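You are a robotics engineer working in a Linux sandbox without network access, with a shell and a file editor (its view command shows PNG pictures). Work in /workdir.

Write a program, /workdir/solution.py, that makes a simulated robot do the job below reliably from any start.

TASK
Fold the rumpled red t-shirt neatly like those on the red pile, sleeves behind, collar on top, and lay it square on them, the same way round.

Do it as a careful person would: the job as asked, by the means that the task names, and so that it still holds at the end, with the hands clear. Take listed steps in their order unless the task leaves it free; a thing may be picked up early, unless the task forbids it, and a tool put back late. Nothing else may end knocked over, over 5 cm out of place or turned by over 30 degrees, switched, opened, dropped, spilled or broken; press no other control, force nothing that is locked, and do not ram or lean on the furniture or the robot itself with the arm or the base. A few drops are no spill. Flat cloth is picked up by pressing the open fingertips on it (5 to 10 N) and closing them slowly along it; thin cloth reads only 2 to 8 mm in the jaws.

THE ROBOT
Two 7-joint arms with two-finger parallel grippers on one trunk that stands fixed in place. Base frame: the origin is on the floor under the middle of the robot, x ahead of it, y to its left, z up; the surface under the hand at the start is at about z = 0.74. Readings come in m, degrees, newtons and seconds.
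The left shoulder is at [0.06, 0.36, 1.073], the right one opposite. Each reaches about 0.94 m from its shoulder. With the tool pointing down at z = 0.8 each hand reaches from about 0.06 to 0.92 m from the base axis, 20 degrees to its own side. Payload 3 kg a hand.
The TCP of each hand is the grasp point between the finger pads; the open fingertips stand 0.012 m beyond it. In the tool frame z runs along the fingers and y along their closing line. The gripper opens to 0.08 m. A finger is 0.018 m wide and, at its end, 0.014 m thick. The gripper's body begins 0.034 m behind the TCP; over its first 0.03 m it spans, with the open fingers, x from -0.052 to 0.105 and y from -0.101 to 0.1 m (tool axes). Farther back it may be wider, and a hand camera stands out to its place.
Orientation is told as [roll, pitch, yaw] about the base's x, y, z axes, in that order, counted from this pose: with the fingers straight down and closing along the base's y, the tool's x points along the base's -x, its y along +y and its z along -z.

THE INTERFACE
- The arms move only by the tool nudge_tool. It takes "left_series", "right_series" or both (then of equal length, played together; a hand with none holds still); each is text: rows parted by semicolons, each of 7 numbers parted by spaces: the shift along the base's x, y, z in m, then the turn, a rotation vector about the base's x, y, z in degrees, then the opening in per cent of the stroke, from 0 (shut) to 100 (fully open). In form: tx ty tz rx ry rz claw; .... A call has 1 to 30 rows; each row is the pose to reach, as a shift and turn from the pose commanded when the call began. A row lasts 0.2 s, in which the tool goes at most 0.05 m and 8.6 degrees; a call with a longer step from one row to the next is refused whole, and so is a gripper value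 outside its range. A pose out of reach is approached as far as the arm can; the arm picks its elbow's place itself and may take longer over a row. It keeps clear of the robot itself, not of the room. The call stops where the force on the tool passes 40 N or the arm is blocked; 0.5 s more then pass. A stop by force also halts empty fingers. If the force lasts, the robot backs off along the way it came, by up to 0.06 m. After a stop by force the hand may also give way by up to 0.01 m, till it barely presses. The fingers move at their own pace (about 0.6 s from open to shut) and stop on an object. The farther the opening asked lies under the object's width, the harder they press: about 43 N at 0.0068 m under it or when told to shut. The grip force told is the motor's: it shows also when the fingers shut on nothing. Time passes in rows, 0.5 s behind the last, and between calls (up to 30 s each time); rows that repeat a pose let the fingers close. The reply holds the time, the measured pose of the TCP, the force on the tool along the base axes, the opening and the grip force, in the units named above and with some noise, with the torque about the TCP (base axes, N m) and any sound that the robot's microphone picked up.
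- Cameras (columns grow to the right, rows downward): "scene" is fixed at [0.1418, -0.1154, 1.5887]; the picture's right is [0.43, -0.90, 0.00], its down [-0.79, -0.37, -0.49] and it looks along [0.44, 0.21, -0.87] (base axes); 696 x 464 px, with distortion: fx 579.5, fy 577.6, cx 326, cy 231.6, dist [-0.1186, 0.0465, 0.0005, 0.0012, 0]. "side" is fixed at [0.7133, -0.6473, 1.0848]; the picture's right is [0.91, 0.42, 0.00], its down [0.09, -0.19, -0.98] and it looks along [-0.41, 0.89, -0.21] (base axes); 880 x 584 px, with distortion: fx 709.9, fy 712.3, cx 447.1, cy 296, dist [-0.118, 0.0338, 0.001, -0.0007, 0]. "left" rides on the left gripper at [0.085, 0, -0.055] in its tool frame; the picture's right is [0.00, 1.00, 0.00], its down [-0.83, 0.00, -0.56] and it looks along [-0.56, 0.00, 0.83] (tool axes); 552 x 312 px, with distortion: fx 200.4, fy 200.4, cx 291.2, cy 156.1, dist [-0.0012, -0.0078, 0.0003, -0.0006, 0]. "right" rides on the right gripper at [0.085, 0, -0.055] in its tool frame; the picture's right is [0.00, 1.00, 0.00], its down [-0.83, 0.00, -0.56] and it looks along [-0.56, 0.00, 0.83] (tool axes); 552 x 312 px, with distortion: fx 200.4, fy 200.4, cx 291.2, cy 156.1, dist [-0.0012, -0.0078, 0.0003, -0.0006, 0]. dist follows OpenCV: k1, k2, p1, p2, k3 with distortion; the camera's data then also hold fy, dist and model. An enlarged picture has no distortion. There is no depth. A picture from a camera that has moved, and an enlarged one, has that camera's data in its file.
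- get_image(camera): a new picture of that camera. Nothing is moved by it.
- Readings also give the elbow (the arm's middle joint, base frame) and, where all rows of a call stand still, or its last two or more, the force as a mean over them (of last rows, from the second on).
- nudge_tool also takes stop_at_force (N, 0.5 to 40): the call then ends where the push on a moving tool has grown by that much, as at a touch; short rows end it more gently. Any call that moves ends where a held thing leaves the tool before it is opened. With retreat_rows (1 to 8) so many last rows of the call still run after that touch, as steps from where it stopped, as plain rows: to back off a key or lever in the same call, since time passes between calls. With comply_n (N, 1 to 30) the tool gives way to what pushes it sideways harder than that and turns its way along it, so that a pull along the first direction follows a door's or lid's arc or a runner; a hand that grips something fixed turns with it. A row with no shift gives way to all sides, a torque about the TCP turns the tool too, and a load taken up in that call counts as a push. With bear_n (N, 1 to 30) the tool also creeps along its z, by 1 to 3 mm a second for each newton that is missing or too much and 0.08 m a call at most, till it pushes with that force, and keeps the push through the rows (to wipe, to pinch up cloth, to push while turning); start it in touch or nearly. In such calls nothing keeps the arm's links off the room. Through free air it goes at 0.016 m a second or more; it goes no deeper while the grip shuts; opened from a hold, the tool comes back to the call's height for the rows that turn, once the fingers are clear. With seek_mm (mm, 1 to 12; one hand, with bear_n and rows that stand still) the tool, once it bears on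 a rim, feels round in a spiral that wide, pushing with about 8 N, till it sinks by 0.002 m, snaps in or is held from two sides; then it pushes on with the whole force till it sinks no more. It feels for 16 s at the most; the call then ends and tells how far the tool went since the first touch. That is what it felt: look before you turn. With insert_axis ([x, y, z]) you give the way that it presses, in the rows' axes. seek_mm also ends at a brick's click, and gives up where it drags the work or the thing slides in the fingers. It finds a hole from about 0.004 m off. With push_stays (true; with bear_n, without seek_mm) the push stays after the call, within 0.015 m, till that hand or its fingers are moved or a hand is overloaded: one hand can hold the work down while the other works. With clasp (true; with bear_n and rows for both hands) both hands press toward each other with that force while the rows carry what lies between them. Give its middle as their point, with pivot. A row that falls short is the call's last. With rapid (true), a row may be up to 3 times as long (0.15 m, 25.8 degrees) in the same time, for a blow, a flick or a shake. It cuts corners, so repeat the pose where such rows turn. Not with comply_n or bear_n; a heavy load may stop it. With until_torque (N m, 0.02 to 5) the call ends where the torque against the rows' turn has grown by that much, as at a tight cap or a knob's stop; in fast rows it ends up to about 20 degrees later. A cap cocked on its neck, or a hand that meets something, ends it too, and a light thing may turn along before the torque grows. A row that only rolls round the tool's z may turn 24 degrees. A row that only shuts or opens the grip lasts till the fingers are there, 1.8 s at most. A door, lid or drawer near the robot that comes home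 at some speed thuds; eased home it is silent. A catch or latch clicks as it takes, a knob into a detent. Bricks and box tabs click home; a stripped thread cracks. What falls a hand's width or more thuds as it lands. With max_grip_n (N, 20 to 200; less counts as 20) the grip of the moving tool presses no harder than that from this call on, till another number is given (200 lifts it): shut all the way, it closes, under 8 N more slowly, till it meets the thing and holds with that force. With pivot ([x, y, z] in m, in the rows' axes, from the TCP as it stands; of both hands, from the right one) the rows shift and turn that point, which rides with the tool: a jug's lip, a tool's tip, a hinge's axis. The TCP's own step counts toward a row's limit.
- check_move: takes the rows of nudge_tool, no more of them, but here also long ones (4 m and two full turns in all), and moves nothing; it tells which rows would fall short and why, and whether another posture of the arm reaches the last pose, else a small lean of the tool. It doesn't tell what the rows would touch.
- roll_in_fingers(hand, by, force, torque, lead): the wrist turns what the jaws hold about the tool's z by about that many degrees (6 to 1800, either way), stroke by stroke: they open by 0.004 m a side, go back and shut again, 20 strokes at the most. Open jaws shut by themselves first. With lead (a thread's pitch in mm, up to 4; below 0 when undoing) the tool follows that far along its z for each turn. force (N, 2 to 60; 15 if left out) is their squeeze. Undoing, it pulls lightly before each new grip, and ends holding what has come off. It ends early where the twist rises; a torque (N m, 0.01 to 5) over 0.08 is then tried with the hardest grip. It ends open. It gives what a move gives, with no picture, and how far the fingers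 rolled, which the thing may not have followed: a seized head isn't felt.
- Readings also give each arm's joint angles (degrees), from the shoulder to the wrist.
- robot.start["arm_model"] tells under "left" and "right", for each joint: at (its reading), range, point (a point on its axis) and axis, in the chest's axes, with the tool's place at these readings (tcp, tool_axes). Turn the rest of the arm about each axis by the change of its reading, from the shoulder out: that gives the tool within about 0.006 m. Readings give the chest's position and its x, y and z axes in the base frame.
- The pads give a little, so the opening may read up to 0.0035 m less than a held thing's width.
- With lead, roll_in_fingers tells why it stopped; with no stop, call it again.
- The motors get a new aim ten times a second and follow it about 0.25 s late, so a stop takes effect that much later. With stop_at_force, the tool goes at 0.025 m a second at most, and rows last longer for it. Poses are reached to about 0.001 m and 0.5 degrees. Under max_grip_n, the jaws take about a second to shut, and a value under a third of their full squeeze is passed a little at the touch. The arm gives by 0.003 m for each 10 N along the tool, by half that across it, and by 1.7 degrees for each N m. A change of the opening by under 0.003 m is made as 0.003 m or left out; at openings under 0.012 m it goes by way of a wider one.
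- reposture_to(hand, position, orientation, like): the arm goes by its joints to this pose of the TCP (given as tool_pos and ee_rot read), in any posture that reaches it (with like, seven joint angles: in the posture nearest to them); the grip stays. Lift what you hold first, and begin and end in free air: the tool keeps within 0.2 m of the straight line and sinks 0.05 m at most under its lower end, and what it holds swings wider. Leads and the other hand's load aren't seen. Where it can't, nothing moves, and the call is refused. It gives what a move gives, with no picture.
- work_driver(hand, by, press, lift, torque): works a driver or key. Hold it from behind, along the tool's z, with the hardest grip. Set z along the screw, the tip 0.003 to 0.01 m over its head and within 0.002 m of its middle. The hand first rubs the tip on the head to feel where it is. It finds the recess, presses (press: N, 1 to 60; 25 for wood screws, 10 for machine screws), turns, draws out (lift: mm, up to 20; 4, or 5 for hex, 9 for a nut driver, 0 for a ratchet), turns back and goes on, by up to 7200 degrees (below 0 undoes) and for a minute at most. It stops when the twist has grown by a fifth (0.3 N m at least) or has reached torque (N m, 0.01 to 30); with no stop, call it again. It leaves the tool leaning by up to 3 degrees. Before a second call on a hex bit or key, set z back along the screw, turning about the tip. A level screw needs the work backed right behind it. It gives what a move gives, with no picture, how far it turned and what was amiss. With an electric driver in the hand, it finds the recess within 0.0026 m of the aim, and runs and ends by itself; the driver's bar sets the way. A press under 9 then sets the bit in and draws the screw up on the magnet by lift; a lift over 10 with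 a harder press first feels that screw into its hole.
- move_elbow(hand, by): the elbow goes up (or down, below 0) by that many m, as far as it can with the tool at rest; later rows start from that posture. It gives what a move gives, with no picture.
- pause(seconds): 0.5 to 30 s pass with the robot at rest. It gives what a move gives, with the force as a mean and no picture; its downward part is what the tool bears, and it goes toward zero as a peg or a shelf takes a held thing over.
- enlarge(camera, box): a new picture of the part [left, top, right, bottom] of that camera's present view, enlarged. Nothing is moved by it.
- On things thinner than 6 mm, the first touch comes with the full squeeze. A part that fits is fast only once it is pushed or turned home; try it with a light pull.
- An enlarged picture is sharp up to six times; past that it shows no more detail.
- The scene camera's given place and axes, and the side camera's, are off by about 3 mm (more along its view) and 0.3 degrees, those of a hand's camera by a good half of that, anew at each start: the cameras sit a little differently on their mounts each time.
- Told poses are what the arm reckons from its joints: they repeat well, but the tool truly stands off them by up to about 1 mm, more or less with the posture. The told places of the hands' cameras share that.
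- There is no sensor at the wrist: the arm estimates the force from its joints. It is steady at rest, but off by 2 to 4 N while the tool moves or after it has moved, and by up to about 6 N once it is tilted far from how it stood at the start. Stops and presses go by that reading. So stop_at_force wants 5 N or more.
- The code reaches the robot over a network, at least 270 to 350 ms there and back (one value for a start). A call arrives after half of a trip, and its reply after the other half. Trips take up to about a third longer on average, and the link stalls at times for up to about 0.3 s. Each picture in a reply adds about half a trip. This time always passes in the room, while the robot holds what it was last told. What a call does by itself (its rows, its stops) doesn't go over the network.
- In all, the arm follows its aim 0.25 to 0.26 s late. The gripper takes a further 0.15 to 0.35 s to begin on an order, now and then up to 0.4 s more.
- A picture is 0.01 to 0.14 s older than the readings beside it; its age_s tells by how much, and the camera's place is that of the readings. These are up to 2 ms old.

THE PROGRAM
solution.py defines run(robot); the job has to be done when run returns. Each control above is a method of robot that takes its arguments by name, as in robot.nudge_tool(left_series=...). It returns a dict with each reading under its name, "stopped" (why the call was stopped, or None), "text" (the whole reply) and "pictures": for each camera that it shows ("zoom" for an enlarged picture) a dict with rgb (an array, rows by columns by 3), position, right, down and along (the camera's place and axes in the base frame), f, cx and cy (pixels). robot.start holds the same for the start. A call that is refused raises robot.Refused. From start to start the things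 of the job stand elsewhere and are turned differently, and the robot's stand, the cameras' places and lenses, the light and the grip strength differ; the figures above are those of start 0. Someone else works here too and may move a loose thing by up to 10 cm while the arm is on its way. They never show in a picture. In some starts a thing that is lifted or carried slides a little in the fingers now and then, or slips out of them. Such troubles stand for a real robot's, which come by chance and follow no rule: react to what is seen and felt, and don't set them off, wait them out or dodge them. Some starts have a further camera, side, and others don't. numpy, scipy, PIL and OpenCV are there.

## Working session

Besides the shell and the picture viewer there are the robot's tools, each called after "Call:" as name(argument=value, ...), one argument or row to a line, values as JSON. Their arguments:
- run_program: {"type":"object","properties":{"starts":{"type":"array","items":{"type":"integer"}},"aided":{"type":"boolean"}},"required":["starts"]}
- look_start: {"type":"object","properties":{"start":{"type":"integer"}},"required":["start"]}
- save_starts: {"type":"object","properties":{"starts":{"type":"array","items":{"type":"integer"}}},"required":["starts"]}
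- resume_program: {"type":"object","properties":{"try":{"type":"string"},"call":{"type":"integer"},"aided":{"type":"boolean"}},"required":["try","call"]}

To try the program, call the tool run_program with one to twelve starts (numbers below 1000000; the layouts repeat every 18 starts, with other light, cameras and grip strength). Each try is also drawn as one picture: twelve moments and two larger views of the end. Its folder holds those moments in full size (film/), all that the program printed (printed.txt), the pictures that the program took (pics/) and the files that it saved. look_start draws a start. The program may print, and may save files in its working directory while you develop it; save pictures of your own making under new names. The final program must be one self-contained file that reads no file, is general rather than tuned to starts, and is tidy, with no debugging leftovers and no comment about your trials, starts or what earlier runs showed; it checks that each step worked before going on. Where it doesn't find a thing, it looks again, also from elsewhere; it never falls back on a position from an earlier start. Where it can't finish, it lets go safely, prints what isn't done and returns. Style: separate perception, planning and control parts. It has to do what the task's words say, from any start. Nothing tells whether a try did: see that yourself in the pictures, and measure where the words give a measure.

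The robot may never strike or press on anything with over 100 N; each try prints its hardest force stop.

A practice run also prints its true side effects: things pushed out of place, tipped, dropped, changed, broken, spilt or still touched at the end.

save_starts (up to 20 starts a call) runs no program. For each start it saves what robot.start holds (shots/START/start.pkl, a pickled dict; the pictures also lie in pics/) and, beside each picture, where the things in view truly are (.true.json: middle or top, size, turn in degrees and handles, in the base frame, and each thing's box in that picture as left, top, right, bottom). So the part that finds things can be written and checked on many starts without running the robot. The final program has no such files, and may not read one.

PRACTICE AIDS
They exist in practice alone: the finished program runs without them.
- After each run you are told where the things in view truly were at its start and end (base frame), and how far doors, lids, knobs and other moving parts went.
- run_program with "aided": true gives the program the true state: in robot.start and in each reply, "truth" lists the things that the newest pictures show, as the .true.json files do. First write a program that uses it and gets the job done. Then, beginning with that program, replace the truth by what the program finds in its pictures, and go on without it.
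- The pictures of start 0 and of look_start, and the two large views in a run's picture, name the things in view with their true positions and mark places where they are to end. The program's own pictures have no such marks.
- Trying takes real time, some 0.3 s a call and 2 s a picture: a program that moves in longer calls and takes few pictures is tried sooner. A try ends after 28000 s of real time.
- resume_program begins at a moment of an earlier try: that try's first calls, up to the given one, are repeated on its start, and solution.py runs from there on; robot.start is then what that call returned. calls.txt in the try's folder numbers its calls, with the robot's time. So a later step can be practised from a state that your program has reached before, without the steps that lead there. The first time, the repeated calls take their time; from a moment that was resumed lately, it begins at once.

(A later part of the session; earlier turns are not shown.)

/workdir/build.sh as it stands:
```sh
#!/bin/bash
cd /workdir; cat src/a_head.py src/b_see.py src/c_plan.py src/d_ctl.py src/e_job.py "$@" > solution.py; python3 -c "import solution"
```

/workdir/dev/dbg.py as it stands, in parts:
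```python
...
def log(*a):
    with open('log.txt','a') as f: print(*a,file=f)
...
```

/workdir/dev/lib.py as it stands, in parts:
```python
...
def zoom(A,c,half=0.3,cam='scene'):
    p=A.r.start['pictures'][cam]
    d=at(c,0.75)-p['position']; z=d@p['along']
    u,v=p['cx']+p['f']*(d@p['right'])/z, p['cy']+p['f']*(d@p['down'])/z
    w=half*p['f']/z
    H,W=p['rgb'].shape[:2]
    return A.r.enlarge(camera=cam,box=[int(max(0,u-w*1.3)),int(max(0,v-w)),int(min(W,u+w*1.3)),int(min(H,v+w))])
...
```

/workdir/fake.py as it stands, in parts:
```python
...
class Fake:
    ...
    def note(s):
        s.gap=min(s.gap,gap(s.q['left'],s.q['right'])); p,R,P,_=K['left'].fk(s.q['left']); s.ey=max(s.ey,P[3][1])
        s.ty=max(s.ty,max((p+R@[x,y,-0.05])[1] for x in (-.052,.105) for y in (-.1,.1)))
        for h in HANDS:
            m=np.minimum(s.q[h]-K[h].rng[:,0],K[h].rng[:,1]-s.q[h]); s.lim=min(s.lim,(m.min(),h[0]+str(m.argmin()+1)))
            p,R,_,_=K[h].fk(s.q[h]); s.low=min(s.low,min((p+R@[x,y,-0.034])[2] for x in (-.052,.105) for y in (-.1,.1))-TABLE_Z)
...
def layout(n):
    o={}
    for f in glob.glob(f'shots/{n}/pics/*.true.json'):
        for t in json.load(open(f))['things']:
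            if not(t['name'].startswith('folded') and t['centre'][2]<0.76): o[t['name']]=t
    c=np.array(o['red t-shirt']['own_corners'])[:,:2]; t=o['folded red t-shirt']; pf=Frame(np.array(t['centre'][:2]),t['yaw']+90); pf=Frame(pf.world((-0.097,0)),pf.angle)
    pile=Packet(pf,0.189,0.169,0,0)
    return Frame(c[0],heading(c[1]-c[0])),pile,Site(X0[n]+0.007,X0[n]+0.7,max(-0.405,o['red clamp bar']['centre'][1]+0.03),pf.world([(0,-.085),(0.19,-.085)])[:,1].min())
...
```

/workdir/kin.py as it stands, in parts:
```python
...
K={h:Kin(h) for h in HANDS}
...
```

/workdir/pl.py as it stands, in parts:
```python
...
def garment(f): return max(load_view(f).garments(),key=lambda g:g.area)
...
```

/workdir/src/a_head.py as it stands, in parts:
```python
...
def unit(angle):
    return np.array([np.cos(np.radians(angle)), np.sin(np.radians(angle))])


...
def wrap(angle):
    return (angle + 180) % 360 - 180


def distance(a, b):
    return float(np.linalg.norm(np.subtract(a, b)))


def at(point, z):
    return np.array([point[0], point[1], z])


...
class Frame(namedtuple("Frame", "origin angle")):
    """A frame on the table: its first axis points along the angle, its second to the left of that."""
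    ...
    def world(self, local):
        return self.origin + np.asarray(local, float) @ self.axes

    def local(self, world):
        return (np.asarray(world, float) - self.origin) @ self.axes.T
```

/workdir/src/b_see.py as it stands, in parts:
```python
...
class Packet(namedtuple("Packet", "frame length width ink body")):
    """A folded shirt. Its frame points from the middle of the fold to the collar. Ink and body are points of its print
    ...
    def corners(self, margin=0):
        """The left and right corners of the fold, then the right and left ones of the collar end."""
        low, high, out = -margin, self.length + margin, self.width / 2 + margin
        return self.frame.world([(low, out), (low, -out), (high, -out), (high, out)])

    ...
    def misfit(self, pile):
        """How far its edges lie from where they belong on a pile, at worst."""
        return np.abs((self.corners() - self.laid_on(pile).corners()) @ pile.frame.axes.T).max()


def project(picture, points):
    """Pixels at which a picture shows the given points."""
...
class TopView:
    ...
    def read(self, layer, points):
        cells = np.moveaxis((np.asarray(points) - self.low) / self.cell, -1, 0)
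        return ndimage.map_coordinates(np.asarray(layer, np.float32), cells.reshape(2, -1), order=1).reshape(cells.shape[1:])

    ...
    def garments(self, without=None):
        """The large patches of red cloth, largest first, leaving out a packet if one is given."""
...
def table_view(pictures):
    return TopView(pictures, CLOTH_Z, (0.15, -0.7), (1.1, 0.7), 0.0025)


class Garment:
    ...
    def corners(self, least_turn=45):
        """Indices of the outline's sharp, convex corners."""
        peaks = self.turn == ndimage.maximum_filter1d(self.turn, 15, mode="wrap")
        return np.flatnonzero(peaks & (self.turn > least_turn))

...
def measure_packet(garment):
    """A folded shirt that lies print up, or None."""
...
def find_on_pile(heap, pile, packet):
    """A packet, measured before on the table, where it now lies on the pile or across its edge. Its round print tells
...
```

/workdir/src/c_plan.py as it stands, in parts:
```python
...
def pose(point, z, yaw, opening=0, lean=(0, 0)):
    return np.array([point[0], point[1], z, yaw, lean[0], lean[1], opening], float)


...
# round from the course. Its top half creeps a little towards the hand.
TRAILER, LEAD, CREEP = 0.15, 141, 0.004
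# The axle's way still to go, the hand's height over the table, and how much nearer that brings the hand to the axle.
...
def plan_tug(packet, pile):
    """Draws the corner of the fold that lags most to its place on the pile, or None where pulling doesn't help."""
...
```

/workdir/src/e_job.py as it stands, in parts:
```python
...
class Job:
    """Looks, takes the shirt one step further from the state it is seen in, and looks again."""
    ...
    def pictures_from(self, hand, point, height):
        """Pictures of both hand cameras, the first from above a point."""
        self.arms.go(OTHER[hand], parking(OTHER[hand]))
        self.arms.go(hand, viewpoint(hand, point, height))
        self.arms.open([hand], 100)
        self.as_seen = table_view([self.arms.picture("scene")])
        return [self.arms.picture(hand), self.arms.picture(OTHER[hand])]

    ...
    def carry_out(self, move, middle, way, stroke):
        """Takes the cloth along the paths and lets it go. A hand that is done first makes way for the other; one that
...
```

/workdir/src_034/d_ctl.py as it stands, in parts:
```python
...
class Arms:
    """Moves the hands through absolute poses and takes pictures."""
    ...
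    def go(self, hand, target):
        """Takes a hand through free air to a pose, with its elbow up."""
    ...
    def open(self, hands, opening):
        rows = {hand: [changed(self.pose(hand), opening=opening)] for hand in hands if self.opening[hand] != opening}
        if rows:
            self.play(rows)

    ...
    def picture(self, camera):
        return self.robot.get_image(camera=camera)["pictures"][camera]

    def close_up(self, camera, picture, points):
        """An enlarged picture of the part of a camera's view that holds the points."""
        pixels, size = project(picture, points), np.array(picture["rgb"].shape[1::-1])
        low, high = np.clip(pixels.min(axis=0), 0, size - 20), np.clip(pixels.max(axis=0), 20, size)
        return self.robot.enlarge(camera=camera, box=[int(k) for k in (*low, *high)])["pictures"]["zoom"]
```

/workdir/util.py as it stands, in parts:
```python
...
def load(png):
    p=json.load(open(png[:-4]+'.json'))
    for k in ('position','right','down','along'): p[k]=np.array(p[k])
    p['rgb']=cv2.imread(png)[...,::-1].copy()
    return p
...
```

View /workdir/runs/036_start358/film.png

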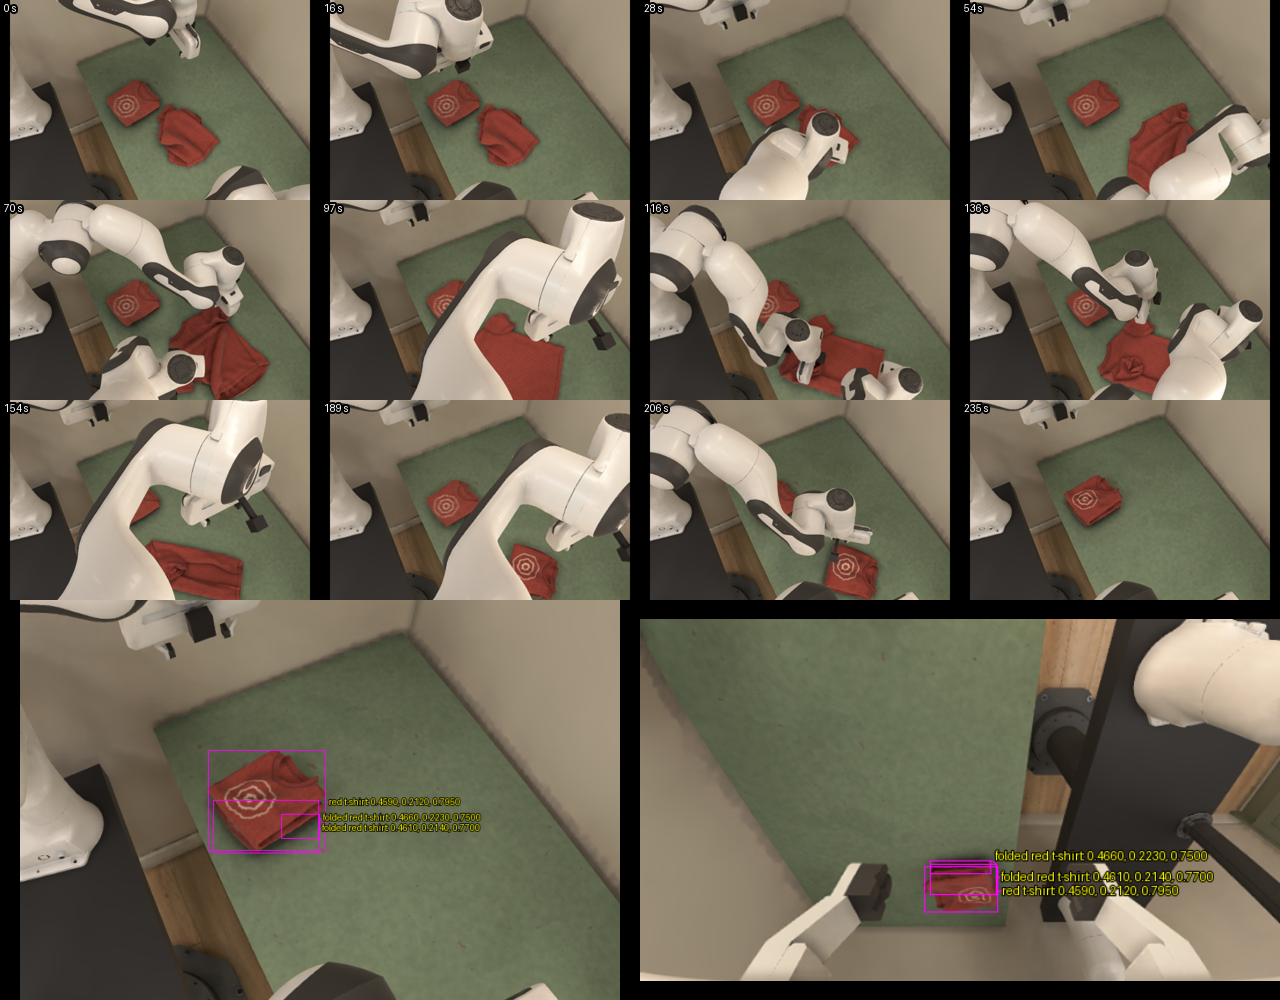

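```bash
cd /workdir && tail -3 runs/036_start358/calls.txt; tail -2 runs/036_start348/calls.txt; cat > dev/low.py <<'E'

def run(robot):
    job=Job(robot); a=job.arms
    g=table_view([a.picture("right"),a.picture("scene")]).garments()[0]; c=g.centre-(0.0,0.03)
    print(c)
    for name,yaw,off in (('a',90,(0,-0.25)),('b',45,(-0.16,-0.18))):
        a.go('right',pose(c+off,0.86,yaw,100,30*unit(yaw)))
        p=a.picture('right')
        z=a.close_up('right',p,np.array([(c[0]+x,c[1]+y,h) for x in(-.13,.13) for y in(-.12,.14) for h in(.74,.83)]))
        cv2.imwrite('low_%s.png'%name,np.asarray(z['rgb'])[...,::-1])
E
./build.sh dev/low.py
```

```text
119 232.1 s get_image
120 232.6 s enlarge
121 235.1 s reposture_to
135 270.6 s enlarge
136 273.1 s reposture_to
```

Call:
resume_program(
  try="036_start358",
  call=121,
)

```text
start 358: the program ran to its end; ended at 245 s after 8 calls; force stops 0; side effects: none; picture: runs/037_start358/film.png
truly, at the start (base frame, m): red t-shirt middle [0.576, 0.01, 0.756], its own corners (two of the hem, then the upper outer ends) [[0.51, -0.049, 0.742], [0.693, -0.093, 0.752], [0.66, 0.007, 0.749], [0.584, 0.122, 0.741]], the middle of its top edge [0.666, -0.022, 0.747], 36% lying open; red clamp bar middle [0.522, -0.497, 0.758], turned 0.0 degrees; bar rest middle [0.522, -0.525, 0.746], turned -90.0 degrees; cork strip middle [0.522, -0.553, 0.755], turned 0.0 degrees; folded red t-shirt middle [0.462, 0.214, 0.77], turned -79.0 degrees; folded red t-shirt middle [0.466, 0.223, 0.75], turned -82.0 degrees
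truly, at the end (base frame, m): red t-shirt middle [0.459, 0.212, 0.795], its own corners (two of the hem, then the upper outer ends) [[0.532, 0.259, 0.797], [0.54, 0.189, 0.791], [0.471, 0.152, 0.793], [0.444, 0.211, 0.793]], the middle of its top edge [0.555, 0.233, 0.787], 28% lying open; folded red t-shirt middle [0.461, 0.214, 0.77], turned -79.0 degrees; folded red t-shirt middle [0.466, 0.223, 0.75], turned -82.0 degrees
[0.47178684 0.23394791]
```

```bash
cd /workdir && python3 -c "
from PIL import Image
a,b=[Image.open('runs/037_start358/low_%s.png'%k) for k in 'ab']; im=Image.new('RGB',(a.width+b.width,max(a.height,b.height))); im.paste(a,(0,0)); im.paste(b,(a.width,0)); im.save('view/a.png'); print(im.size)"
```

```text
(1104, 315)
```

View /workdir/view/a.png

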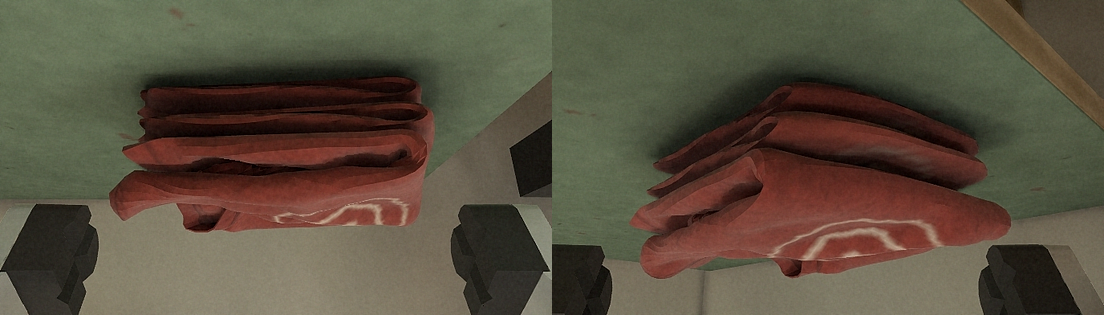

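```bash
cd /workdir && cat > lowv.py <<'E'
# lowv.py run: low views with height marks over the pile's near side
import sys,glob,json
for f in ('a_head','b_see'): exec(open(f'/workdir/src/{f}.py').read())
d='runs/'+sys.argv[1]; F=Frame(np.array([float(x) for x in sys.argv[2:4]]),float(sys.argv[4]))
ims=[]
for f in sorted(glob.glob(d+'/pics/*zoom.json'))[-2:]:
    p=json.load(open(f)); im=cv2.imread(f[:-4]+'png'); S=1.6
    im=np.clip(cv2.resize(im,None,fx=S,fy=S,interpolation=cv2.INTER_CUBIC)*1.5,0,255).astype(np.uint8)
    for z,col in ((0.78,(255,255,0)),(0.80,(0,255,0)),(0.82,(0,255,255))):
        P=np.array([at(F.world(q),z) for q in ((-.095,-.085),(.095,-.085),(.095,.085),(-.095,.085))])
        cv2.polylines(im,[np.round(project(p,P)*S).astype(np.int32)],True,col,1,cv2.LINE_AA)
    ims.append(im[::-1,::-1])
h=min(i.shape[0] for i in ims)
cv2.imwrite('view/a.png',np.hstack([i[:h] for i in ims]))
E
python3 lowv.py 037_start358 0.461 0.214 11
```

```text
(no output)
```

View /workdir/view/a.png

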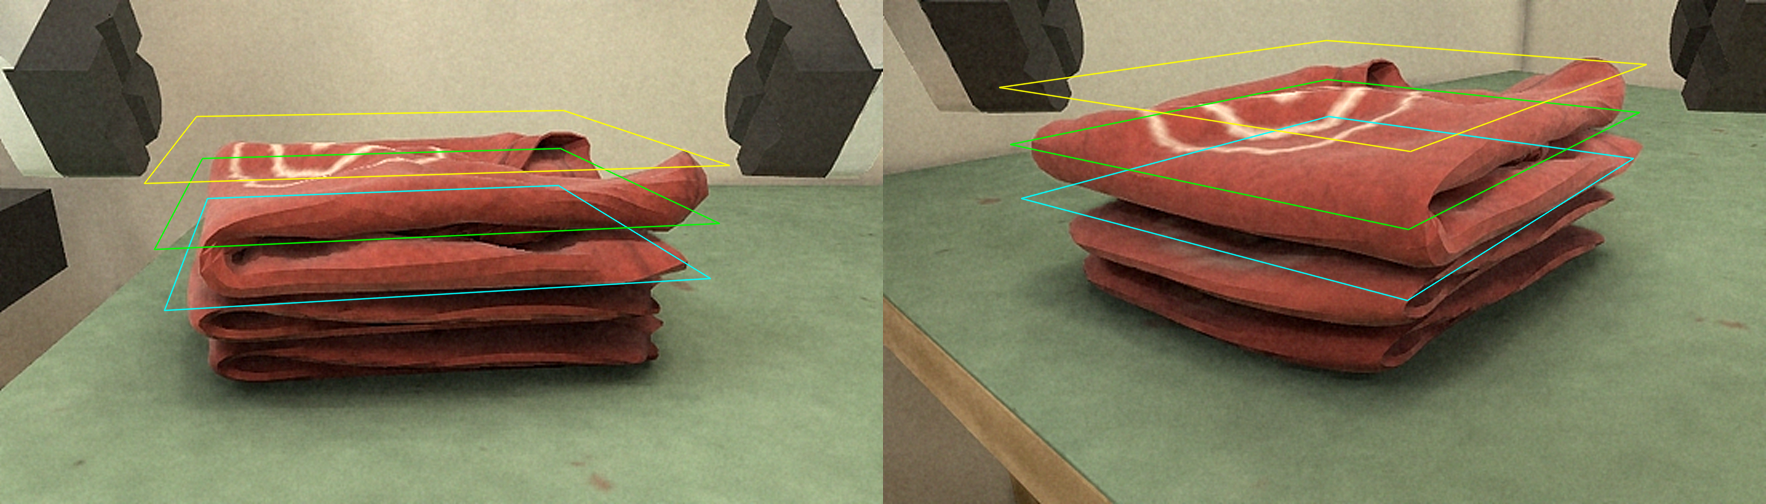

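```bash
cd /workdir && cat > te.py <<'E'
# te.py runs: errors right after the transfer and at the end, in the pile's frame
exec(open('/workdir/pl.py').read().split("tiles=[]")[0])
num=lambda l:[float(x) for x in re.findall(r'-?\d+\.\d+',l)]
for pat in sys.argv[1:]:
  for d in sorted(glob.glob('runs/'+pat)):
    L=open(d+'/log.txt').read().split('\n'); k=[i for i,l in enumerate(L) if l.startswith('> plan_transfer')]
    if not k: continue
    n=[int(l.split()[2]) for l in L[:k[0]] if l.startswith('> detail')][-1]; fs=sorted(glob.glob(d+'/v*.npz'))
    if len(fs)<=n: continue
    A,B=measure_packet(garment(fs[n-2])),measure_packet(garment(fs[n-1]))
    out='%s hd%4.0f turn%4.0f dist %.2f pk %.0fx%.0f'%(d[5:],B.frame.angle,B.frame.angle-A.frame.angle,distance(A.frame.origin,B.frame.origin),A.length*1e3,A.width*1e3)
    for f in fs[n:]:
        try: P=find_on_pile(garment(f),B,A)
        except Exception as e: out+=' | ?'; continue
        mid=B.frame.local(P.corners().mean(0))-(B.length/2,0)
        out+=' | ang%3.0f mid %3.0f %3.0f mis %2.0f'%(wrap(P.frame.angle-B.frame.angle),*(mid*1e3),P.misfit(B)*1e3)
    print(out)
E
python3 te.py '036_*' | sort -k5 -n; python3 te.py '034_*' | sort -k5 -n
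```

```text
036_start346 hd -37 turn  11 dist 0.46 pk 180x181 | ang -3 mid   3 -10 mis 14
036_start344 hd -24 turn  26 dist 0.42 pk 200x186 | ang  6 mid  -5   5 mis 16
036_start357 hd -10 turn  35 dist 0.46 pk 198x179 | ang  1 mid  -4   3 mis  6
036_start352 hd  -6 turn  39 dist 0.43 pk 192x184 | ang  5 mid  -3   3 mis 12
036_start345 hd  -0 turn  41 dist 0.45 pk 198x182 | ang  2 mid   5  -2 mis  9
036_start342 hd   1 turn  47 dist 0.37 pk 178x178 | ang  5 mid  -0   8 mis 16
036_start349 hd  16 turn  52 dist 0.43 pk 171x182 | ang 11 mid  12  13 mis 31 | ang  3 mid  -4   5 mis 10
036_start358 hd  10 turn  54 dist 0.36 pk 192x179 | ang -2 mid  -2  -1 mis  5
036_start343 hd  18 turn  69 dist 0.38 pk 190x175 | ang  5 mid  -5   4 mis 13
036_start355 hd  27 turn  72 dist 0.34 pk 179x190 | ang  4 mid   3  13 mis 20 | ang  4 mid -11   4 mis 18
036_start348 hd  31 turn  73 dist 0.36 pk 199x183 | ang  7 mid -13   2 mis 25
036_start351 hd  30 turn  76 dist 0.36 pk 192x172 | ang  7 mid   7   6 mis 18 | ang -2 mid  -8  -5 mis 11
034_start310 hd -38 turn  10 dist 0.46 pk 193x177 | ang -2 mid   0   1 mis  4
034_start321 hd -10 turn  19 dist 0.47 pk 208x171 | ang -1 mid   3   6 mis  8
034_start308 hd -24 turn  21 dist 0.40 pk 189x178 | ang  7 mid  11  10 mis 23 | ang  1 mid -10  -6 mis 12
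034_start323 hd -21 turn  28 dist 0.41 pk 180x181 | ang  8 mid   4   9 mis 22 | ang -1 mid -13  -5 mis 15
034_start316 hd  -6 turn  35 dist 0.43 pk 189x169 | ang  2 mid  14   4 mis 17
034_start306 hd   0 turn  44 dist 0.35 pk 182x175 | ang  5 mid   8   5 mis 16
034_start318 hd  -5 turn  45 dist 0.44 pk 190x174 | ang  0 mid  -3  -1 mis  3
034_start309 hd   0 turn  50 dist 0.43 pk 192x184 | ang  4 mid  -2   1 mis  8
034_start313 hd  16 turn  52 dist 0.40 pk 193x178 | ang 12 mid   8  15 mis 37 | ang 11 mid   9  13 mis 34 | ang  0 mid  -6  -5 mis  6
034_start322 hd  10 turn  54 dist 0.35 pk 182x182 | ang -1 mid -17  -3 mis 19
034_start314 hd  10 turn  55 dist 0.39 pk 187x180 | ang  0 mid   7   0 mis  7
034_start315 hd  30 turn  78 dist 0.35 pk 185x182 | ang 11 mid   0  10 mis 30 | ang -2 mid -21  -7 mis 24
```

```bash
cd /workdir && grep -h "Letting go" runs/03[3-6]_*/printed.txt | cut -c1-150 | sed 's/[0-9.]\+/#/g' | sort | uniq -c | sort -rn | head -20; grep -l "been moved" runs/*/printed.txt; grep -h "> swapped" runs/03[4-6]*/log.txt | awk '{print $3}' | sort -rn | head -5; cat dev/x35.py dev/which.py; cat fake.py | head -80
```

```text
     14 Letting go to look again: the left arm finds no way: it found no way there; nothing moved#
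     12 Letting go to look again: injected slip#
      5 Letting go to look again: a move fell short#
      3 Letting go to look again: the left hand holds no cloth#
      2 Letting go to look again: the right arm finds no way: it found no way there; nothing moved#
      1 Letting go to look again: a move was stopped: stopped in row # (left hand): the held thing left the tool; the commanded pose is now the measured one#
runs/032_start206/printed.txt
runs/032_start210/printed.txt
0.00033
0.00014
0.00000
0.00000
0.00000
# practice: the program's own hand lets go once, to try the recovery
INJ={0:('side_hang',1,0,0.9,'left'),1:('side_hang',1,2,0.3,'right'),2:('shoulder_hang',1,0,0.9,'right'),3:('shoulder_hang',1,2,0.5,'left'),
     4:('side_fold',1,0,0.5,'left'),5:('side_fold',1,0,0.5,'right'),6:('side_fold',2,0,0.6,'left'),8:('side_fold',2,0,0.5,'right'),
     9:('half_fold',1,0,0.45,'left'),10:('half_fold',1,0,0.7,'right'),11:('transfer',1,0,0.4,'left'),12:('transfer',1,0,0.8,'left'),
     13:('half_fold',1,0,0.3,'right'),14:('half_fold',1,0,0.55,'left'),15:('side_hang',1,0,0.9,'right'),16:('shoulder_hang',1,0,0.9,'left'),17:('side_fold',2,0,0.4,'left'),7:('half_fold',1,0,0.5,'left')}
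_S=dict(count={},stage=None,k=0,armed=None,inj=None)
def _stage(name):
    fn=globals()['plan_'+name]
    def w(*a,**k):
        _S['count'][name]=_S['count'].get(name,0)+1; _S['stage']=(name,_S['count'][name]); _S['k']=0; return fn(*a,**k)
    globals()['plan_'+name]=w
for _n in ('side_hang','shoulder_hang','side_fold','half_fold','transfer','tug'): _stage(_n)
_carry=Arms.carry
def _icarry(s,*a,**k):
    if _S['inj'] is None: _S['inj']=INJ[which(s.robot)]
    if _S['inj'][:3]==(*_S['stage'],_S['k']): _S['armed']=_S['inj'][3:]
    _S['k']+=1; return _carry(s,*a,**k)
Arms.carry=_icarry
_play2=Arms.play
def _iplay(s,rows,**o):
    if not _S['armed']: return _play2(s,rows,**o)
    f,h=_S['armed']; _S['armed']=None; n=int(f*len(rows[h])); log('> INJECT',_S['inj'])
    rows={k:list(r[:n])+[changed(r[n-1],opening=30 if k==h else 0)]*4 for k,r in rows.items()}
    _play2(s,rows,**o); _play2(s,{h:[changed(s.pose(h),opening=0)]}); raise Trouble('injected slip')
Arms.play=_iplay
Job.ROUNDS=19
FP={0: (0.14, -0.12, 1.59), 1: (0.7, 0.04, 1.71), 2: (0.31, -0.19, 1.68), 3: (0.24, -0.18, 1.67), 4: (0.23, -0.13, 1.64), 5: (0.41, -0.01, 1.74), 6: (0.24, 0.2, 1.64), 7: (0.47, -0.06, 1.65), 8: (0.68, -0.0, 1.65), 9: (0.67, 0.14, 1.56), 10: (0.79, 0.1, 1.64), 11: (0.29, -0.28, 1.67), 12: (0.12, 0.36, 1.99), 13: (0.18, 0.05, 1.66), 14: (0.36, -0.17, 1.68), 15: (0.25, -0.27, 1.66), 16: (0.3, -0.21, 1.69), 17: (0.27, -0.23, 1.66)}
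def which(robot):
    p=robot.start['pictures']['scene']['position']
    return min(FP,key=lambda k:np.linalg.norm(p-FP[k]))
import sys,json,glob,inspect,importlib
exec(open('/workdir/kin.py').read())
for f in ('d_ctl','e_job'): exec(open(f'/workdir/src/{f}.py').read())
class Fake:
    class Refused(Exception): pass
    def __init__(s,n):
        st=pickle.load(open(f'shots/{n}/start.pkl','rb')); s.q={h:np.array(st[h+'_joint angles'],float) for h in HANDS}; s.g={h:0.08 for h in HANDS}; s.start=s.read(); s.reset()
    def reset(s): s.gap=(9,'');s.ey=0;s.err=0;s.lim=(99,'');s.low=9;s.ty=0
    def read(s):
        r={'stopped':None,'text':'','time_s':0}
        for h in HANDS:
            p,R,P,_=K[h].fk(s.q[h]); r[h+'_tool_pos']=p; r[h+'_ee_rot']=Rotation.from_matrix(R@DOWN).as_euler('xyz',degrees=True); r[h+'_finger_gap']=s.g[h]; r[h+'_elbow']=P[3]; r[h+'_joint angles']=s.q[h]
        return r
    def note(s):
        s.gap=min(s.gap,gap(s.q['left'],s.q['right'])); p,R,P,_=K['left'].fk(s.q['left']); s.ey=max(s.ey,P[3][1])
        s.ty=max(s.ty,max((p+R@[x,y,-0.05])[1] for x in (-.052,.105) for y in (-.1,.1)))
        for h in HANDS:
            m=np.minimum(s.q[h]-K[h].rng[:,0],K[h].rng[:,1]-s.q[h]); s.lim=min(s.lim,(m.min(),h[0]+str(m.argmin()+1)))
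            p,R,_,_=K[h].fk(s.q[h]); s.low=min(s.low,min((p+R@[x,y,-0.034])[2] for x in (-.052,.105) for y in (-.1,.1))-TABLE_Z)
    def ik(s,h,q,p_t,R_t,like=None,n=3):
        for _ in range(n):
            p,R,J=K[h].jac(q); e=np.r_[p_t-p,Rotation.from_matrix(R_t@R.T).as_rotvec()]
            Ji=J.T@np.linalg.inv(J@J.T+3e-4*np.eye(6)); d=Ji@e
            if like is not None: d+=0.3*(np.eye(7)-np.linalg.pinv(J)@J)@np.radians(like-q)
            q=q+np.clip(np.degrees(d),-20,20)
        s.err=max(s.err,np.linalg.norm(K[h].fk(q)[0]-p_t)); return q
    def nudge_tool(s,left_series=None,right_series=None,**o):
        rows={h:np.array([[float(x) for x in r.split()] for r in t.split(';')]) for h,t in (('left',left_series),('right',right_series)) if t}
        base={h:K[h].fk(s.q[h])[:2] for h in rows}
        for h,r in rows.items():
            a=np.vstack([np.zeros(7),r]); assert len(r)<=30
            assert np.linalg.norm(np.diff(a[:,:3],axis=0),axis=1).max()<=0.05
            rr=Rotation.from_rotvec(a[:,3:6],degrees=True); assert np.degrees((rr[1:]*rr[:-1].inv()).magnitude()).max()<=8.6
        for k in range(len(next(iter(rows.values())))):
            for h,r in rows.items():
                s.q[h]=s.ik(h,s.q[h],base[h][0]+r[k,:3],Rotation.from_rotvec(r[k,3:6],degrees=True).as_matrix()@base[h][1]); s.g[h]=max(0.0025,r[k,6]*0.0008)
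            s.note()
        return s.read()
    def reposture_to(s,hand,position,orientation,like):
        q0=s.q[hand]; q1=s.ik(hand,np.array(like),np.array(position),Rotation.from_euler('xyz',orientation,degrees=True).as_matrix()@DOWN,np.array(like),30)
        for q in np.linspace(q0,q1,8): s.q[hand]=q; s.note()
        return s.read()
    def move_elbow(s,**k): return s.read()
    def report(s,tag):
        flag=(s.gap[0]<0.185 and 'F' in s.gap[1]) or s.gap[0]<0.125 or s.ey>0.405 or s.err>0.003 or s.lim[0]<5 or s.low<0.012
        if flag or VERB: print('  %s%-7s gap %.3f %s ey %.2f ty %.2f err %.3f lim %.0f %s low %.3f'%('!' if flag else ' ',tag,*s.gap,s.ey,s.ty,s.err,*s.lim,s.low))
        s.reset()
def load_view(f):
    z=np.load(f); v=TopView.__new__(TopView); v.low=z['low']; v.cell=0.001; v.rgb=z['rgb'].astype(np.float32); v.red=z['red']; v.table=z['table']; return v
def garment(f): return max(load_view(f).garments(),key=lambda g:g.area)
def moved(g,a,b):
    import copy; g=copy.copy(g); g.outline=b.world(a.local(g.outline)); g.centre=b.world(a.local(g.centre)); g.normals=(g.normals@a.axes.T)@b.axes; g.tree=cKDTree(g.outline); return g
X0={**{k:0.255 for k in (3,4,6,8,11,12,15)},**{k:0.305 for k in (0,1,2,5,13,14,16)},**{k:0.355 for k in (9,10,17)},7:0.455}
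def layout(n):
    o={}
    for f in glob.glob(f'shots/{n}/pics/*.true.json'):
        for t in json.load(open(f))['things']:
            if not(t['name'].startswith('folded') and t['centre'][2]<0.76): o[t['name']]=t
    c=np.array(o['red t-shirt']['own_corners'])[:,:2]; t=o['folded red t-shirt']; pf=Frame(np.array(t['centre'][:2]),t['yaw']+90); pf=Frame(pf.world((-0.097,0)),pf.angle)
    pile=Packet(pf,0.189,0.169,0,0)
    return Frame(c[0],heading(c[1]-c[0])),pile,Site(X0[n]+0.007,X0[n]+0.7,max(-0.405,o['red clamp bar']['centre'][1]+0.03),pf.world([(0,-.085),(0.19,-.085)])[:,1].min())
def poly(F,pts):
    v=TopView.__new__(TopView); v.low=np.array([0.1,-0.6]); v.cell=0.001; m=np.zeros((1000,1200),np.uint8)
    cv2.fillPoly(m,[np.round((F.world(pts)-v.low)[:,::-1]*1000).astype(np.int32)],1); return Garment(v,m>0)
VERB='-v' in sys.argv
for a in sys.argv[1:]:
    if '=' in a: (globals() if a[0].isupper() else P)[a.split('=')[0]]=float(a.split('=')[1])
_bf=best_frame; LAST=[None]
def best_frame(*a): LAST[0]=_bf(*a); return LAST[0]
if __name__=='__main__':
    import types
    Arms.picture=lambda *a:None; table_view=lambda *a:types.SimpleNamespace(differs=lambda o:False)
    G1,G4,G5=garment('runs/017_start3/v01.npz'),garment('runs/017_start3/v04.npz'),garment('runs/020_start4/v06.npz'); F3=layout(3)[0]; cuff,hem=next(cuff_and_hem_corners(G1))
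    for n in [int(a) for a in sys.argv[1:] if a.isdigit()] or range(18):
        F,pile,site=layout(n); r=Fake(n); job=Job(r); job.site=site; job.pile=pile; job.shirt_at=F.world((0.1,0.1)); job.aim=job.pictures_from; job.measure_pile=job.look_at_pile=lambda *a:job.aim('left',pile.frame.world((0.1,0))-(0,0.05),0.45)
        tr=lambda c:Corner(F.world(F3.local(c.point)),c.along+F.angle-F3.angle,c.inward+F.angle-F3.angle)
        job.aim('right',job.shirt_at,0.53); job.look_at_pile(); job.aim('right',job.shirt_at,0.53)
        m=plan_side_hang(tr(cuff),tr(hem),site); A=LAST[0]; r.report('look')
        job.hang_and_lay(G1,m); r.report('pass1'); assert within_reach(m.pinches); job.aim('right',job.shirt_at,0.53); r.report('look')
        old=Frame(np.array([0.32,0.08]),0); g=moved(G4,old,A)
```

```bash
cd /workdir && cp -r src src_036 && sed -i 's/TRAILER, LEAD, CREEP = 0.15, 141, 0.004/TRAILER, LEAD, CREEP = 0.15, 139, 0.008/' src/c_plan.py && awk 'length>120{print FILENAME":"FNR": "length}' src/*.py; sed -n 80,140p fake.py; python3 fake.py 2>&1 | tail -30; python3 -m pyflakes solution.py 2>&1 | head
```

```text
src/b_see.py:107: 125
src/b_see.py:230: 121
src/c_plan.py:40: 121
src/c_plan.py:257: 122
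src/c_plan.py:287: 124
src/c_plan.py:342: 123
src/d_ctl.py:96: 121
        old=Frame(np.array([0.32,0.08]),0); g=moved(G4,old,A)
        m=plan_shoulder_hang(find_top(g),site); B=LAST[0]; print(n,np.round(site,2),'lay1',A.origin.round(3),A.angle,'lay2',B.origin.round(3),B.angle); job.hang_and_lay(G1,m); r.report('pass2'); job.aim('right',job.shirt_at,0.53); r.report('look')
        g=poly(B,[(-0.383,-0.145),(-0.158,-0.145),(-0.18,-0.168),*TOP_EDGE,(-0.18,0.168),(-0.158,0.145),(-0.383,0.145)])
        job.hang_and_lay(G1,plan_shoulder_hang(top_of(g,B),site)); r.report('rehang'); job.aim('right',job.shirt_at,0.53); r.report('look')
        for k,c in enumerate(side_corners(g,B,True)):
            m=plan_side_hang(*c,site)
            if not within_reach(m.pinches): print('   reset',k,'out of reach',[round(reach_margin(h,m.pinches[h]),3) for h in HANDS]); continue
            job.hang_and_lay(G1,m); r.report('reset%d'%k); job.aim('right',job.shirt_at,0.53); r.report('look')
        for side in (1,-1):
            if side<0: g=poly(B,[(-0.383,-0.145),(-0.158,-0.145),(-0.18,-0.168),*TOP_EDGE[:8],(-0.02,0.08),(-0.383,0.08)])
            m=plan_side_fold(g,Body(B,() if side==1 else (1,),1,1),0.169,site); job.carry_out(m,G1.centre,0.03,0.005); r.report('side%d'%side); job.aim('right',job.shirt_at,0.53); r.report('look')
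        g=poly(B,[(-0.383,-0.088),(-0.022,-0.088),(0,-0.049),(-0.01,0),(0,0.049),(-0.022,0.088),(-0.383,0.088)])
        m=plan_half_fold(g,B,site); job.carry_out(m,G1.centre,0.03,0.005); r.report('half'); job.aim('right',job.shirt_at,0.53); r.report('look')
        draw=distance(m.paths['left'][0][:2],m.pinches['left'][:2])
        pk=Packet(Frame(B.world((-0.19+draw,0)),B.angle-180),0.19,0.177,0,0); job.transfer(G1,pk); r.report('transfer')
        for side,da,sh in (1,-12,(0.03,-0.01)),(-1,12,(0.03,0.01)):
            job.look_at_pile(); r.report('look'); m=plan_tug(Packet(Frame(pile.frame.world(sh),pile.frame.angle+da),0.19,0.177,0,0),pile); job.carry_out(m,G1.centre,0.012,0); r.report('tug%d'%side)
            if VERB: print(np.round(m.pinches['left'],2),round(pile.frame.angle))
        if VERB: print(np.round(plan_transfer(pk,pile,site).paths['left'],2)[::4,:6])
  !tug-1   gap 0.596 WH ey 0.36 ty 0.47 err 0.000 lim 4 l4 low 0.077
4 [ 0.26  0.96 -0.37  0.22] lay1 [ 0.35  -0.025] 20 lay2 [0.395 0.07 ] 135
5 [ 0.31  1.   -0.4   0.24] lay1 [ 0.36  -0.025] 20 lay2 [0.405 0.09 ] 135
6 [ 0.26  0.96 -0.4   0.23] lay1 [ 0.35  -0.025] 20 lay2 [0.395 0.08 ] 135
  !pass1   gap 0.215 HH ey 0.37 ty 0.43 err 0.000 lim 23 l2 low 0.011
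7 [ 0.46  1.16 -0.4   0.29] lay1 [ 0.415 -0.05 ] 20 lay2 [0.475 0.04 ] 149
  !reset0  gap 0.181 HW ey 0.37 ty 0.43 err 0.000 lim 23 l2 low 0.011
  !reset1  gap 0.151 WF ey 0.38 ty 0.43 err 0.000 lim 23 l2 low 0.011
  !side1   gap 0.176 WF ey 0.38 ty 0.43 err 0.000 lim 34 l4 low 0.024
8 [ 0.26  0.96 -0.4   0.18] lay1 [ 0.35 -0.06] 20 lay2 [0.395 0.035] 135
  !pass1   gap 0.145 WW ey 0.37 ty 0.43 err 0.000 lim 26 r2 low 0.012
9 [ 0.36  1.06 -0.32  0.31] lay1 [ 0.41 -0.03] 20 lay2 [0.455 0.16 ] 135
  !reset0  gap 0.215 HW ey 0.37 ty 0.43 err 0.000 lim 25 r2 low 0.012
  !reset1  gap 0.221 WF ey 0.38 ty 0.43 err 0.000 lim 26 l2 low 0.012
  !pass1   gap 0.215 HH ey 0.37 ty 0.43 err 0.000 lim 27 r2 low 0.012
10 [ 0.36  1.06 -0.4   0.3 ] lay1 [ 0.41 -0.03] 20 lay2 [0.455 0.15 ] 135
  !reset0  gap 0.219 HW ey 0.37 ty 0.43 err 0.000 lim 26 r2 low 0.012
  !reset1  gap 0.219 WF ey 0.38 ty 0.43 err 0.000 lim 26 l2 low 0.012
11 [ 0.26  0.96 -0.4   0.26] lay1 [ 0.35  -0.025] 20 lay2 [0.395 0.11 ] 135
12 [ 0.26  0.96 -0.37  0.33] lay1 [ 0.35  -0.025] 20 lay2 [0.395 0.17 ] 135
13 [ 0.31  1.   -0.4   0.27] lay1 [ 0.36  -0.025] 20 lay2 [0.405 0.115] 135
14 [ 0.31  1.   -0.4   0.24] lay1 [ 0.36  -0.025] 20 lay2 [0.405 0.09 ] 135
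15 [ 0.26  0.96 -0.4   0.21] lay1 [ 0.35  -0.035] 20 lay2 [0.395 0.055] 135
16 [ 0.31  1.   -0.4   0.11] lay1 [ 0.36 -0.13] 20 lay2 [0.415 0.   ] 135
  !reset1  gap 0.179 WF ey 0.38 ty 0.43 err 0.000 lim 28 l2 low 0.024
  !tug1    gap 0.426 WH ey 0.35 ty 0.33 err 0.000 lim -36 l7 low 0.082
  !pass1   gap 0.214 HH ey 0.37 ty 0.43 err 0.000 lim 25 l2 low 0.011
17 [ 0.36  1.06 -0.4   0.19] lay1 [ 0.41 -0.05] 20 lay2 [0.455 0.04 ] 135
  !reset0  gap 0.239 WW ey 0.37 ty 0.43 err 0.000 lim 25 l2 low 0.011
  !reset1  gap 0.194 WF ey 0.38 ty 0.43 err 0.000 lim 25 l2 low 0.011
python3.13: No module named pyflakes
```

Call:
save_starts(
  starts=[360,361,362,363,364,365,366,368,371,372,374,376],
)

```text
shots/360: start.pkl, pics/000_scene.true.json, pics/000_right.true.json, pics/000_left.true.json, pics/000_side.true.json
shots/361: start.pkl, pics/000_scene.true.json, pics/000_right.true.json, pics/000_left.true.json, pics/000_side.true.json
shots/362: start.pkl, pics/000_scene.true.json, pics/000_right.true.json, pics/000_left.true.json, pics/000_side.true.json
shots/363: start.pkl, pics/000_scene.true.json, pics/000_right.true.json, pics/000_left.true.json, pics/000_side.true.json
shots/364: start.pkl, pics/000_scene.true.json, pics/000_right.true.json, pics/000_left.true.json, pics/000_side.true.json
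shots/365: start.pkl, pics/000_scene.true.json, pics/000_right.true.json, pics/000_left.true.json, pics/000_side.true.json
shots/366: start.pkl, pics/000_scene.true.json, pics/000_right.true.json, pics/000_left.true.json, pics/000_side.true.json
shots/368: start.pkl, pics/000_scene.true.json, pics/000_right.true.json, pics/000_left.true.json, pics/000_side.true.json
shots/371: start.pkl, pics/000_scene.true.json, pics/000_right.true.json, pics/000_left.true.json, pics/000_side.true.json
shots/372: start.pkl, pics/000_scene.true.json, pics/000_right.true.json, pics/000_left.true.json, pics/000_side.true.json
shots/374: start.pkl, pics/000_scene.true.json, pics/000_right.true.json, pics/000_left.true.json, pics/000_side.true.json
shots/376: start.pkl, pics/000_scene.true.json, pics/000_right.true.json, pics/000_left.true.json, pics/000_side.true.json
```

```bash
cd /workdir && python3 fake.py -v 16 2>&1 | tail -22; python3 fake.py 2>&1 | grep -B0 -E "tug" ; sed -n 1,60p kin.py | head -70
```

```text
   look    gap 0.306 HH ey 0.37 ty 0.43 err 0.000 lim 34 l4 low 0.120
   side1   gap 0.221 WF ey 0.38 ty 0.43 err 0.000 lim 34 l4 low 0.024
   look    gap 0.281 HH ey 0.37 ty 0.43 err 0.000 lim 34 l4 low 0.122
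   side-1  gap 0.233 WF ey 0.37 ty 0.43 err 0.000 lim 34 l4 low 0.024
   look    gap 0.233 WF ey 0.38 ty 0.43 err 0.000 lim 34 l4 low 0.122
   half    gap 0.159 HH ey 0.37 ty 0.43 err 0.000 lim 18 r4 low 0.019
   look    gap 0.159 HH ey 0.37 ty 0.43 err 0.000 lim 34 l4 low 0.120
   transfer gap 0.350 WH ey 0.38 ty 0.43 err 0.000 lim 6 l4 low 0.042
   look    gap 0.426 WH ey 0.35 ty 0.32 err 0.000 lim 12 l7 low 0.183
  !tug1    gap 0.426 WH ey 0.35 ty 0.33 err 0.000 lim -36 l7 low 0.082
[ 0.41  0.26  0.81 89.   10.74 -0.19 42.  ] 11
   look    gap 0.426 WH ey 0.35 ty 0.31 err 0.000 lim 18 l7 low 0.183
   tug-1   gap 0.426 WH ey 0.35 ty 0.28 err 0.000 lim 18 l4 low 0.082
[  0.43   0.15   0.81 -67.     9.89   4.2   42.  ] 11
[[ 5.700e-01 -5.000e-02  7.700e-01  4.500e+01  7.600e+00 -7.600e+00]
 [ 6.600e-01  3.000e-02  7.800e-01  2.311e+01  0.000e+00 -0.000e+00]
 [ 6.600e-01  1.000e-01  7.800e-01  3.250e+01  0.000e+00 -0.000e+00]
 [ 6.300e-01  1.500e-01  8.100e-01  4.433e+01  0.000e+00 -0.000e+00]
 [ 5.900e-01  1.900e-01  8.200e-01  5.830e+01  0.000e+00 -0.000e+00]
 [ 5.400e-01  2.200e-01  8.300e-01  7.309e+01  0.000e+00 -0.000e+00]
 [ 4.900e-01  2.300e-01  8.700e-01  8.690e+01  0.000e+00 -0.000e+00]
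 [ 4.400e-01  2.400e-01  8.900e-01  8.800e+01  0.000e+00 -0.000e+00]]
  !tug-1   gap 0.596 WH ey 0.36 ty 0.47 err 0.000 lim 4 l4 low 0.077
--
  !tug1    gap 0.426 WH ey 0.35 ty 0.33 err 0.000 lim -36 l7 low 0.082
import numpy as np,pickle,re,glob
from scipy.spatial.transform import Rotation
exec(open('/workdir/src/a_head.py').read()); exec(open('/workdir/src/b_see.py').read()); exec(open('/workdir/src/c_plan.py').read())
ST=pickle.load(open('/workdir/shots/0/start.pkl','rb'))
DOWN=np.diag([-1.,1,-1])
class Kin:
    def __init__(s,hand):
        m=ST['arm_model'][hand]; s.at=np.array(m['at']); s.rng=np.array(m['range']); s.P=np.array(m['point'])+ST['chest position']; s.A=np.array(m['axis'])
        s.tcp=np.array(m['tcp'])+ST['chest position']; s.R=np.array(m['tool_axes']).T
    def fk(s,q):
        R=np.eye(3); t=np.zeros(3); P=[];A=[]
        rs=Rotation.from_rotvec(s.A*np.radians(q-s.at)[:,None]).as_matrix()
        for p,a,r in zip(s.P,s.A,rs):
            P.append(R@p+t);A.append(R@a)
            t=t+R@(p-r@p); R=R@r
        return R@s.tcp+t,R@s.R,np.array(P),np.array(A)
    def jac(s,q):
        p,R,P,A=s.fk(q); return p,R,np.vstack([np.cross(A,p-P).T,A.T])
    def step(s,q,target,W=np.ones(7),lam=1e-4,n=3,wr=1.0):
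        Rt=rotation(target).as_matrix()@DOWN
        for _ in range(n):
            p,R,J=s.jac(q); e=np.r_[target[:3]-p,Rotation.from_matrix(Rt@R.T).as_rotvec()*wr]; J=J*np.r_[1,1,1,wr,wr,wr][:,None]
            q=q+np.degrees(W*(J.T@np.linalg.solve((J*W)@J.T+lam*np.eye(6),e)))
        return q
K={h:Kin(h) for h in HANDS}
def parse(d):
    out={'left':[],'right':[]}; tag=None
    for l in open(d+'/log.txt'):
        if l.startswith('['): tag=l.split()[0]; stop='stopped' in l
        elif re.match(r'    [lr] ',l):
            a=l[6:].split('|'); h='left' if l[4]=='l' else 'right'
            out[h].append((tag,stop,np.r_[[float(x) for x in a[0].split()],[float(x) for x in a[1].split()],0],np.array([float(x) for x in a[5].split()[1:]])))
    return out
def chain(h,q,n=7):
    p,R,P,A=K[h].fk(q); top=P[6]-0.107*R[:,2]
    pts=[P[1],P[3],P[4],top,p-0.06*R[:,2]]
    return np.vstack([np.linspace(a,b,k) for a,b,k in zip(pts,pts[1:],(8,12,4,7))]),P
def gap(ql,qr):
    a,_=chain('left',ql); b,_=chain('right',qr); D=np.linalg.norm(a[:,None]-b[None],axis=2); i,j=np.unravel_index(D.argmin(),D.shape)
    nm=lambda i:'UUUUUUUUFFFFFFFFFFFFWWWWHHHHHHH'[i]
    return D.min(),nm(i)+nm(j)
def planar(h,t,q3=0):
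    d=t[:2]-[0.06,0.36*SIDE[h]]; sg=1
    q=np.array([-heading(d)*(1 if h=='left' else -1),20,q3,110,0,50,0.]); 
    p,R,_,_=K[h].fk(q)
    y=heading((R@DOWN)@[1,0,0]); q[6]+=(t[3]-y)*np.sign(K[h].A[6][2])
    W=np.ones(7);W[2]=0
    return K[h].step(q,t,W=W,lam=1e-3,n=25)
```

```bash
cd /workdir && grep -n "TRAILER, LEAD" src/c_plan.py && ls shots | tr '\n' ' ' && cat > /tmp/t16.py <<'E'
import sys; sys.argv=['x']
src=open('/workdir/fake.py').read().split("if __name__=='__main__':")[0]; exec(src)
import types
Arms.picture=lambda *a:None; table_view=lambda *a:types.SimpleNamespace(differs=lambda o:False)
for n in (16,15,3,8):
  for side,da,sh in (1,-12,(0.03,-0.01)),(1,-4,(0.015,-0.01)):
    F,pile,site=layout(n); r=Fake(n); job=Job(r); job.pictures_from('left',pile.frame.world((0.1,0))-(0,0.05),0.45)
    m=plan_tug(Packet(Frame(pile.frame.world(sh),pile.frame.angle+da),0.19,0.177,0,0),pile)
    qs=[]; note=r.note; r.note=lambda:(qs.append(r.q['left'].copy()),note())
    job.carry_out(m,np.array([.5,.3]),0.012,0); qs=np.array(qs)
    print(n,np.round(m.pinches['left'][:6],2).tolist(),'q min',qs.min(0).round().tolist(),'max',qs.max(0).round().tolist())
print(K['left'].rng.tolist())
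E
python3 /tmp/t16.py
```

```text
296:TRAILER, LEAD, CREEP = 0.15, 139, 0.008
0 1 10 100 101 102 103 104 105 106 107 108 109 11 110 111 112 113 114 115 116 117 118 119 12 120 121 122 123 124 125 126 127 128 129 13 130 131 132 133 134 135 136 137 138 139 14 15 16 17 2 3 360 361 362 363 364 365 366 368 371 372 374 376 4 5 6 7 8 9 16 [0.41, 0.26, 0.81, 89.0, 10.74, -0.19] q min [-1.0, -14.0, -21.0, 126.0, -62.0, -4.0, -55.0] max [27.0, 11.0, 18.0, 168.0, 6.0, 76.0, 155.0]
16 [0.39, 0.26, 0.81, -38.0, 6.61, 8.47] q min [11.0, -14.0, -2.0, 126.0, -57.0, 9.0, -55.0] max [27.0, 6.0, 5.0, 168.0, 2.0, 76.0, 28.0]
15 [0.38, 0.37, 0.81, 24.0, 2.09, -10.83] q min [-1.0, -30.0, -10.0, 141.0, -11.0, 13.0, -64.0] max [17.0, 4.0, 7.0, 169.0, 54.0, 75.0, 32.0]
15 [0.35, 0.38, 0.81, 32.0, -4.91, -15.73] q min [-5.0, -30.0, -2.0, 141.0, -11.0, 22.0, -64.0] max [17.0, 2.0, 7.0, 168.0, 42.0, 75.0, 31.0]
3 [0.38, 0.45, 0.81, 32.0, 5.69, -9.11] q min [-14.0, -34.0, -13.0, 142.0, -11.0, 11.0, -77.0] max [4.0, 5.0, 7.0, 168.0, 57.0, 72.0, 26.0]
3 [0.35, 0.45, 0.81, 40.0, 1.16, -13.05] q min [-18.0, -34.0, -4.0, 143.0, -11.0, 18.0, -77.0] max [4.0, 2.0, 7.0, 168.0, 45.0, 72.0, 25.0]
8 [0.42, 0.34, 0.81, -76.0, 10.42, 2.6] q min [-34.0, -19.0, -16.0, 132.0, -72.0, -2.0, -69.0] max [17.0, 10.0, 38.0, 168.0, 13.0, 73.0, -12.0]
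8 [0.39, 0.33, 0.81, -38.0, 6.61, 8.47] q min [-14.0, -19.0, -2.0, 132.0, -67.0, 8.0, -63.0] max [17.0, 6.0, 17.0, 168.0, 5.0, 73.0, 24.0]
[[-164.0, 164.0], [-99.0, 99.0], [-164.0, 164.0], [6.0, 174.0], [-164.0, 164.0], [-33.0, 179.0], [-209.0, 119.0]]
```

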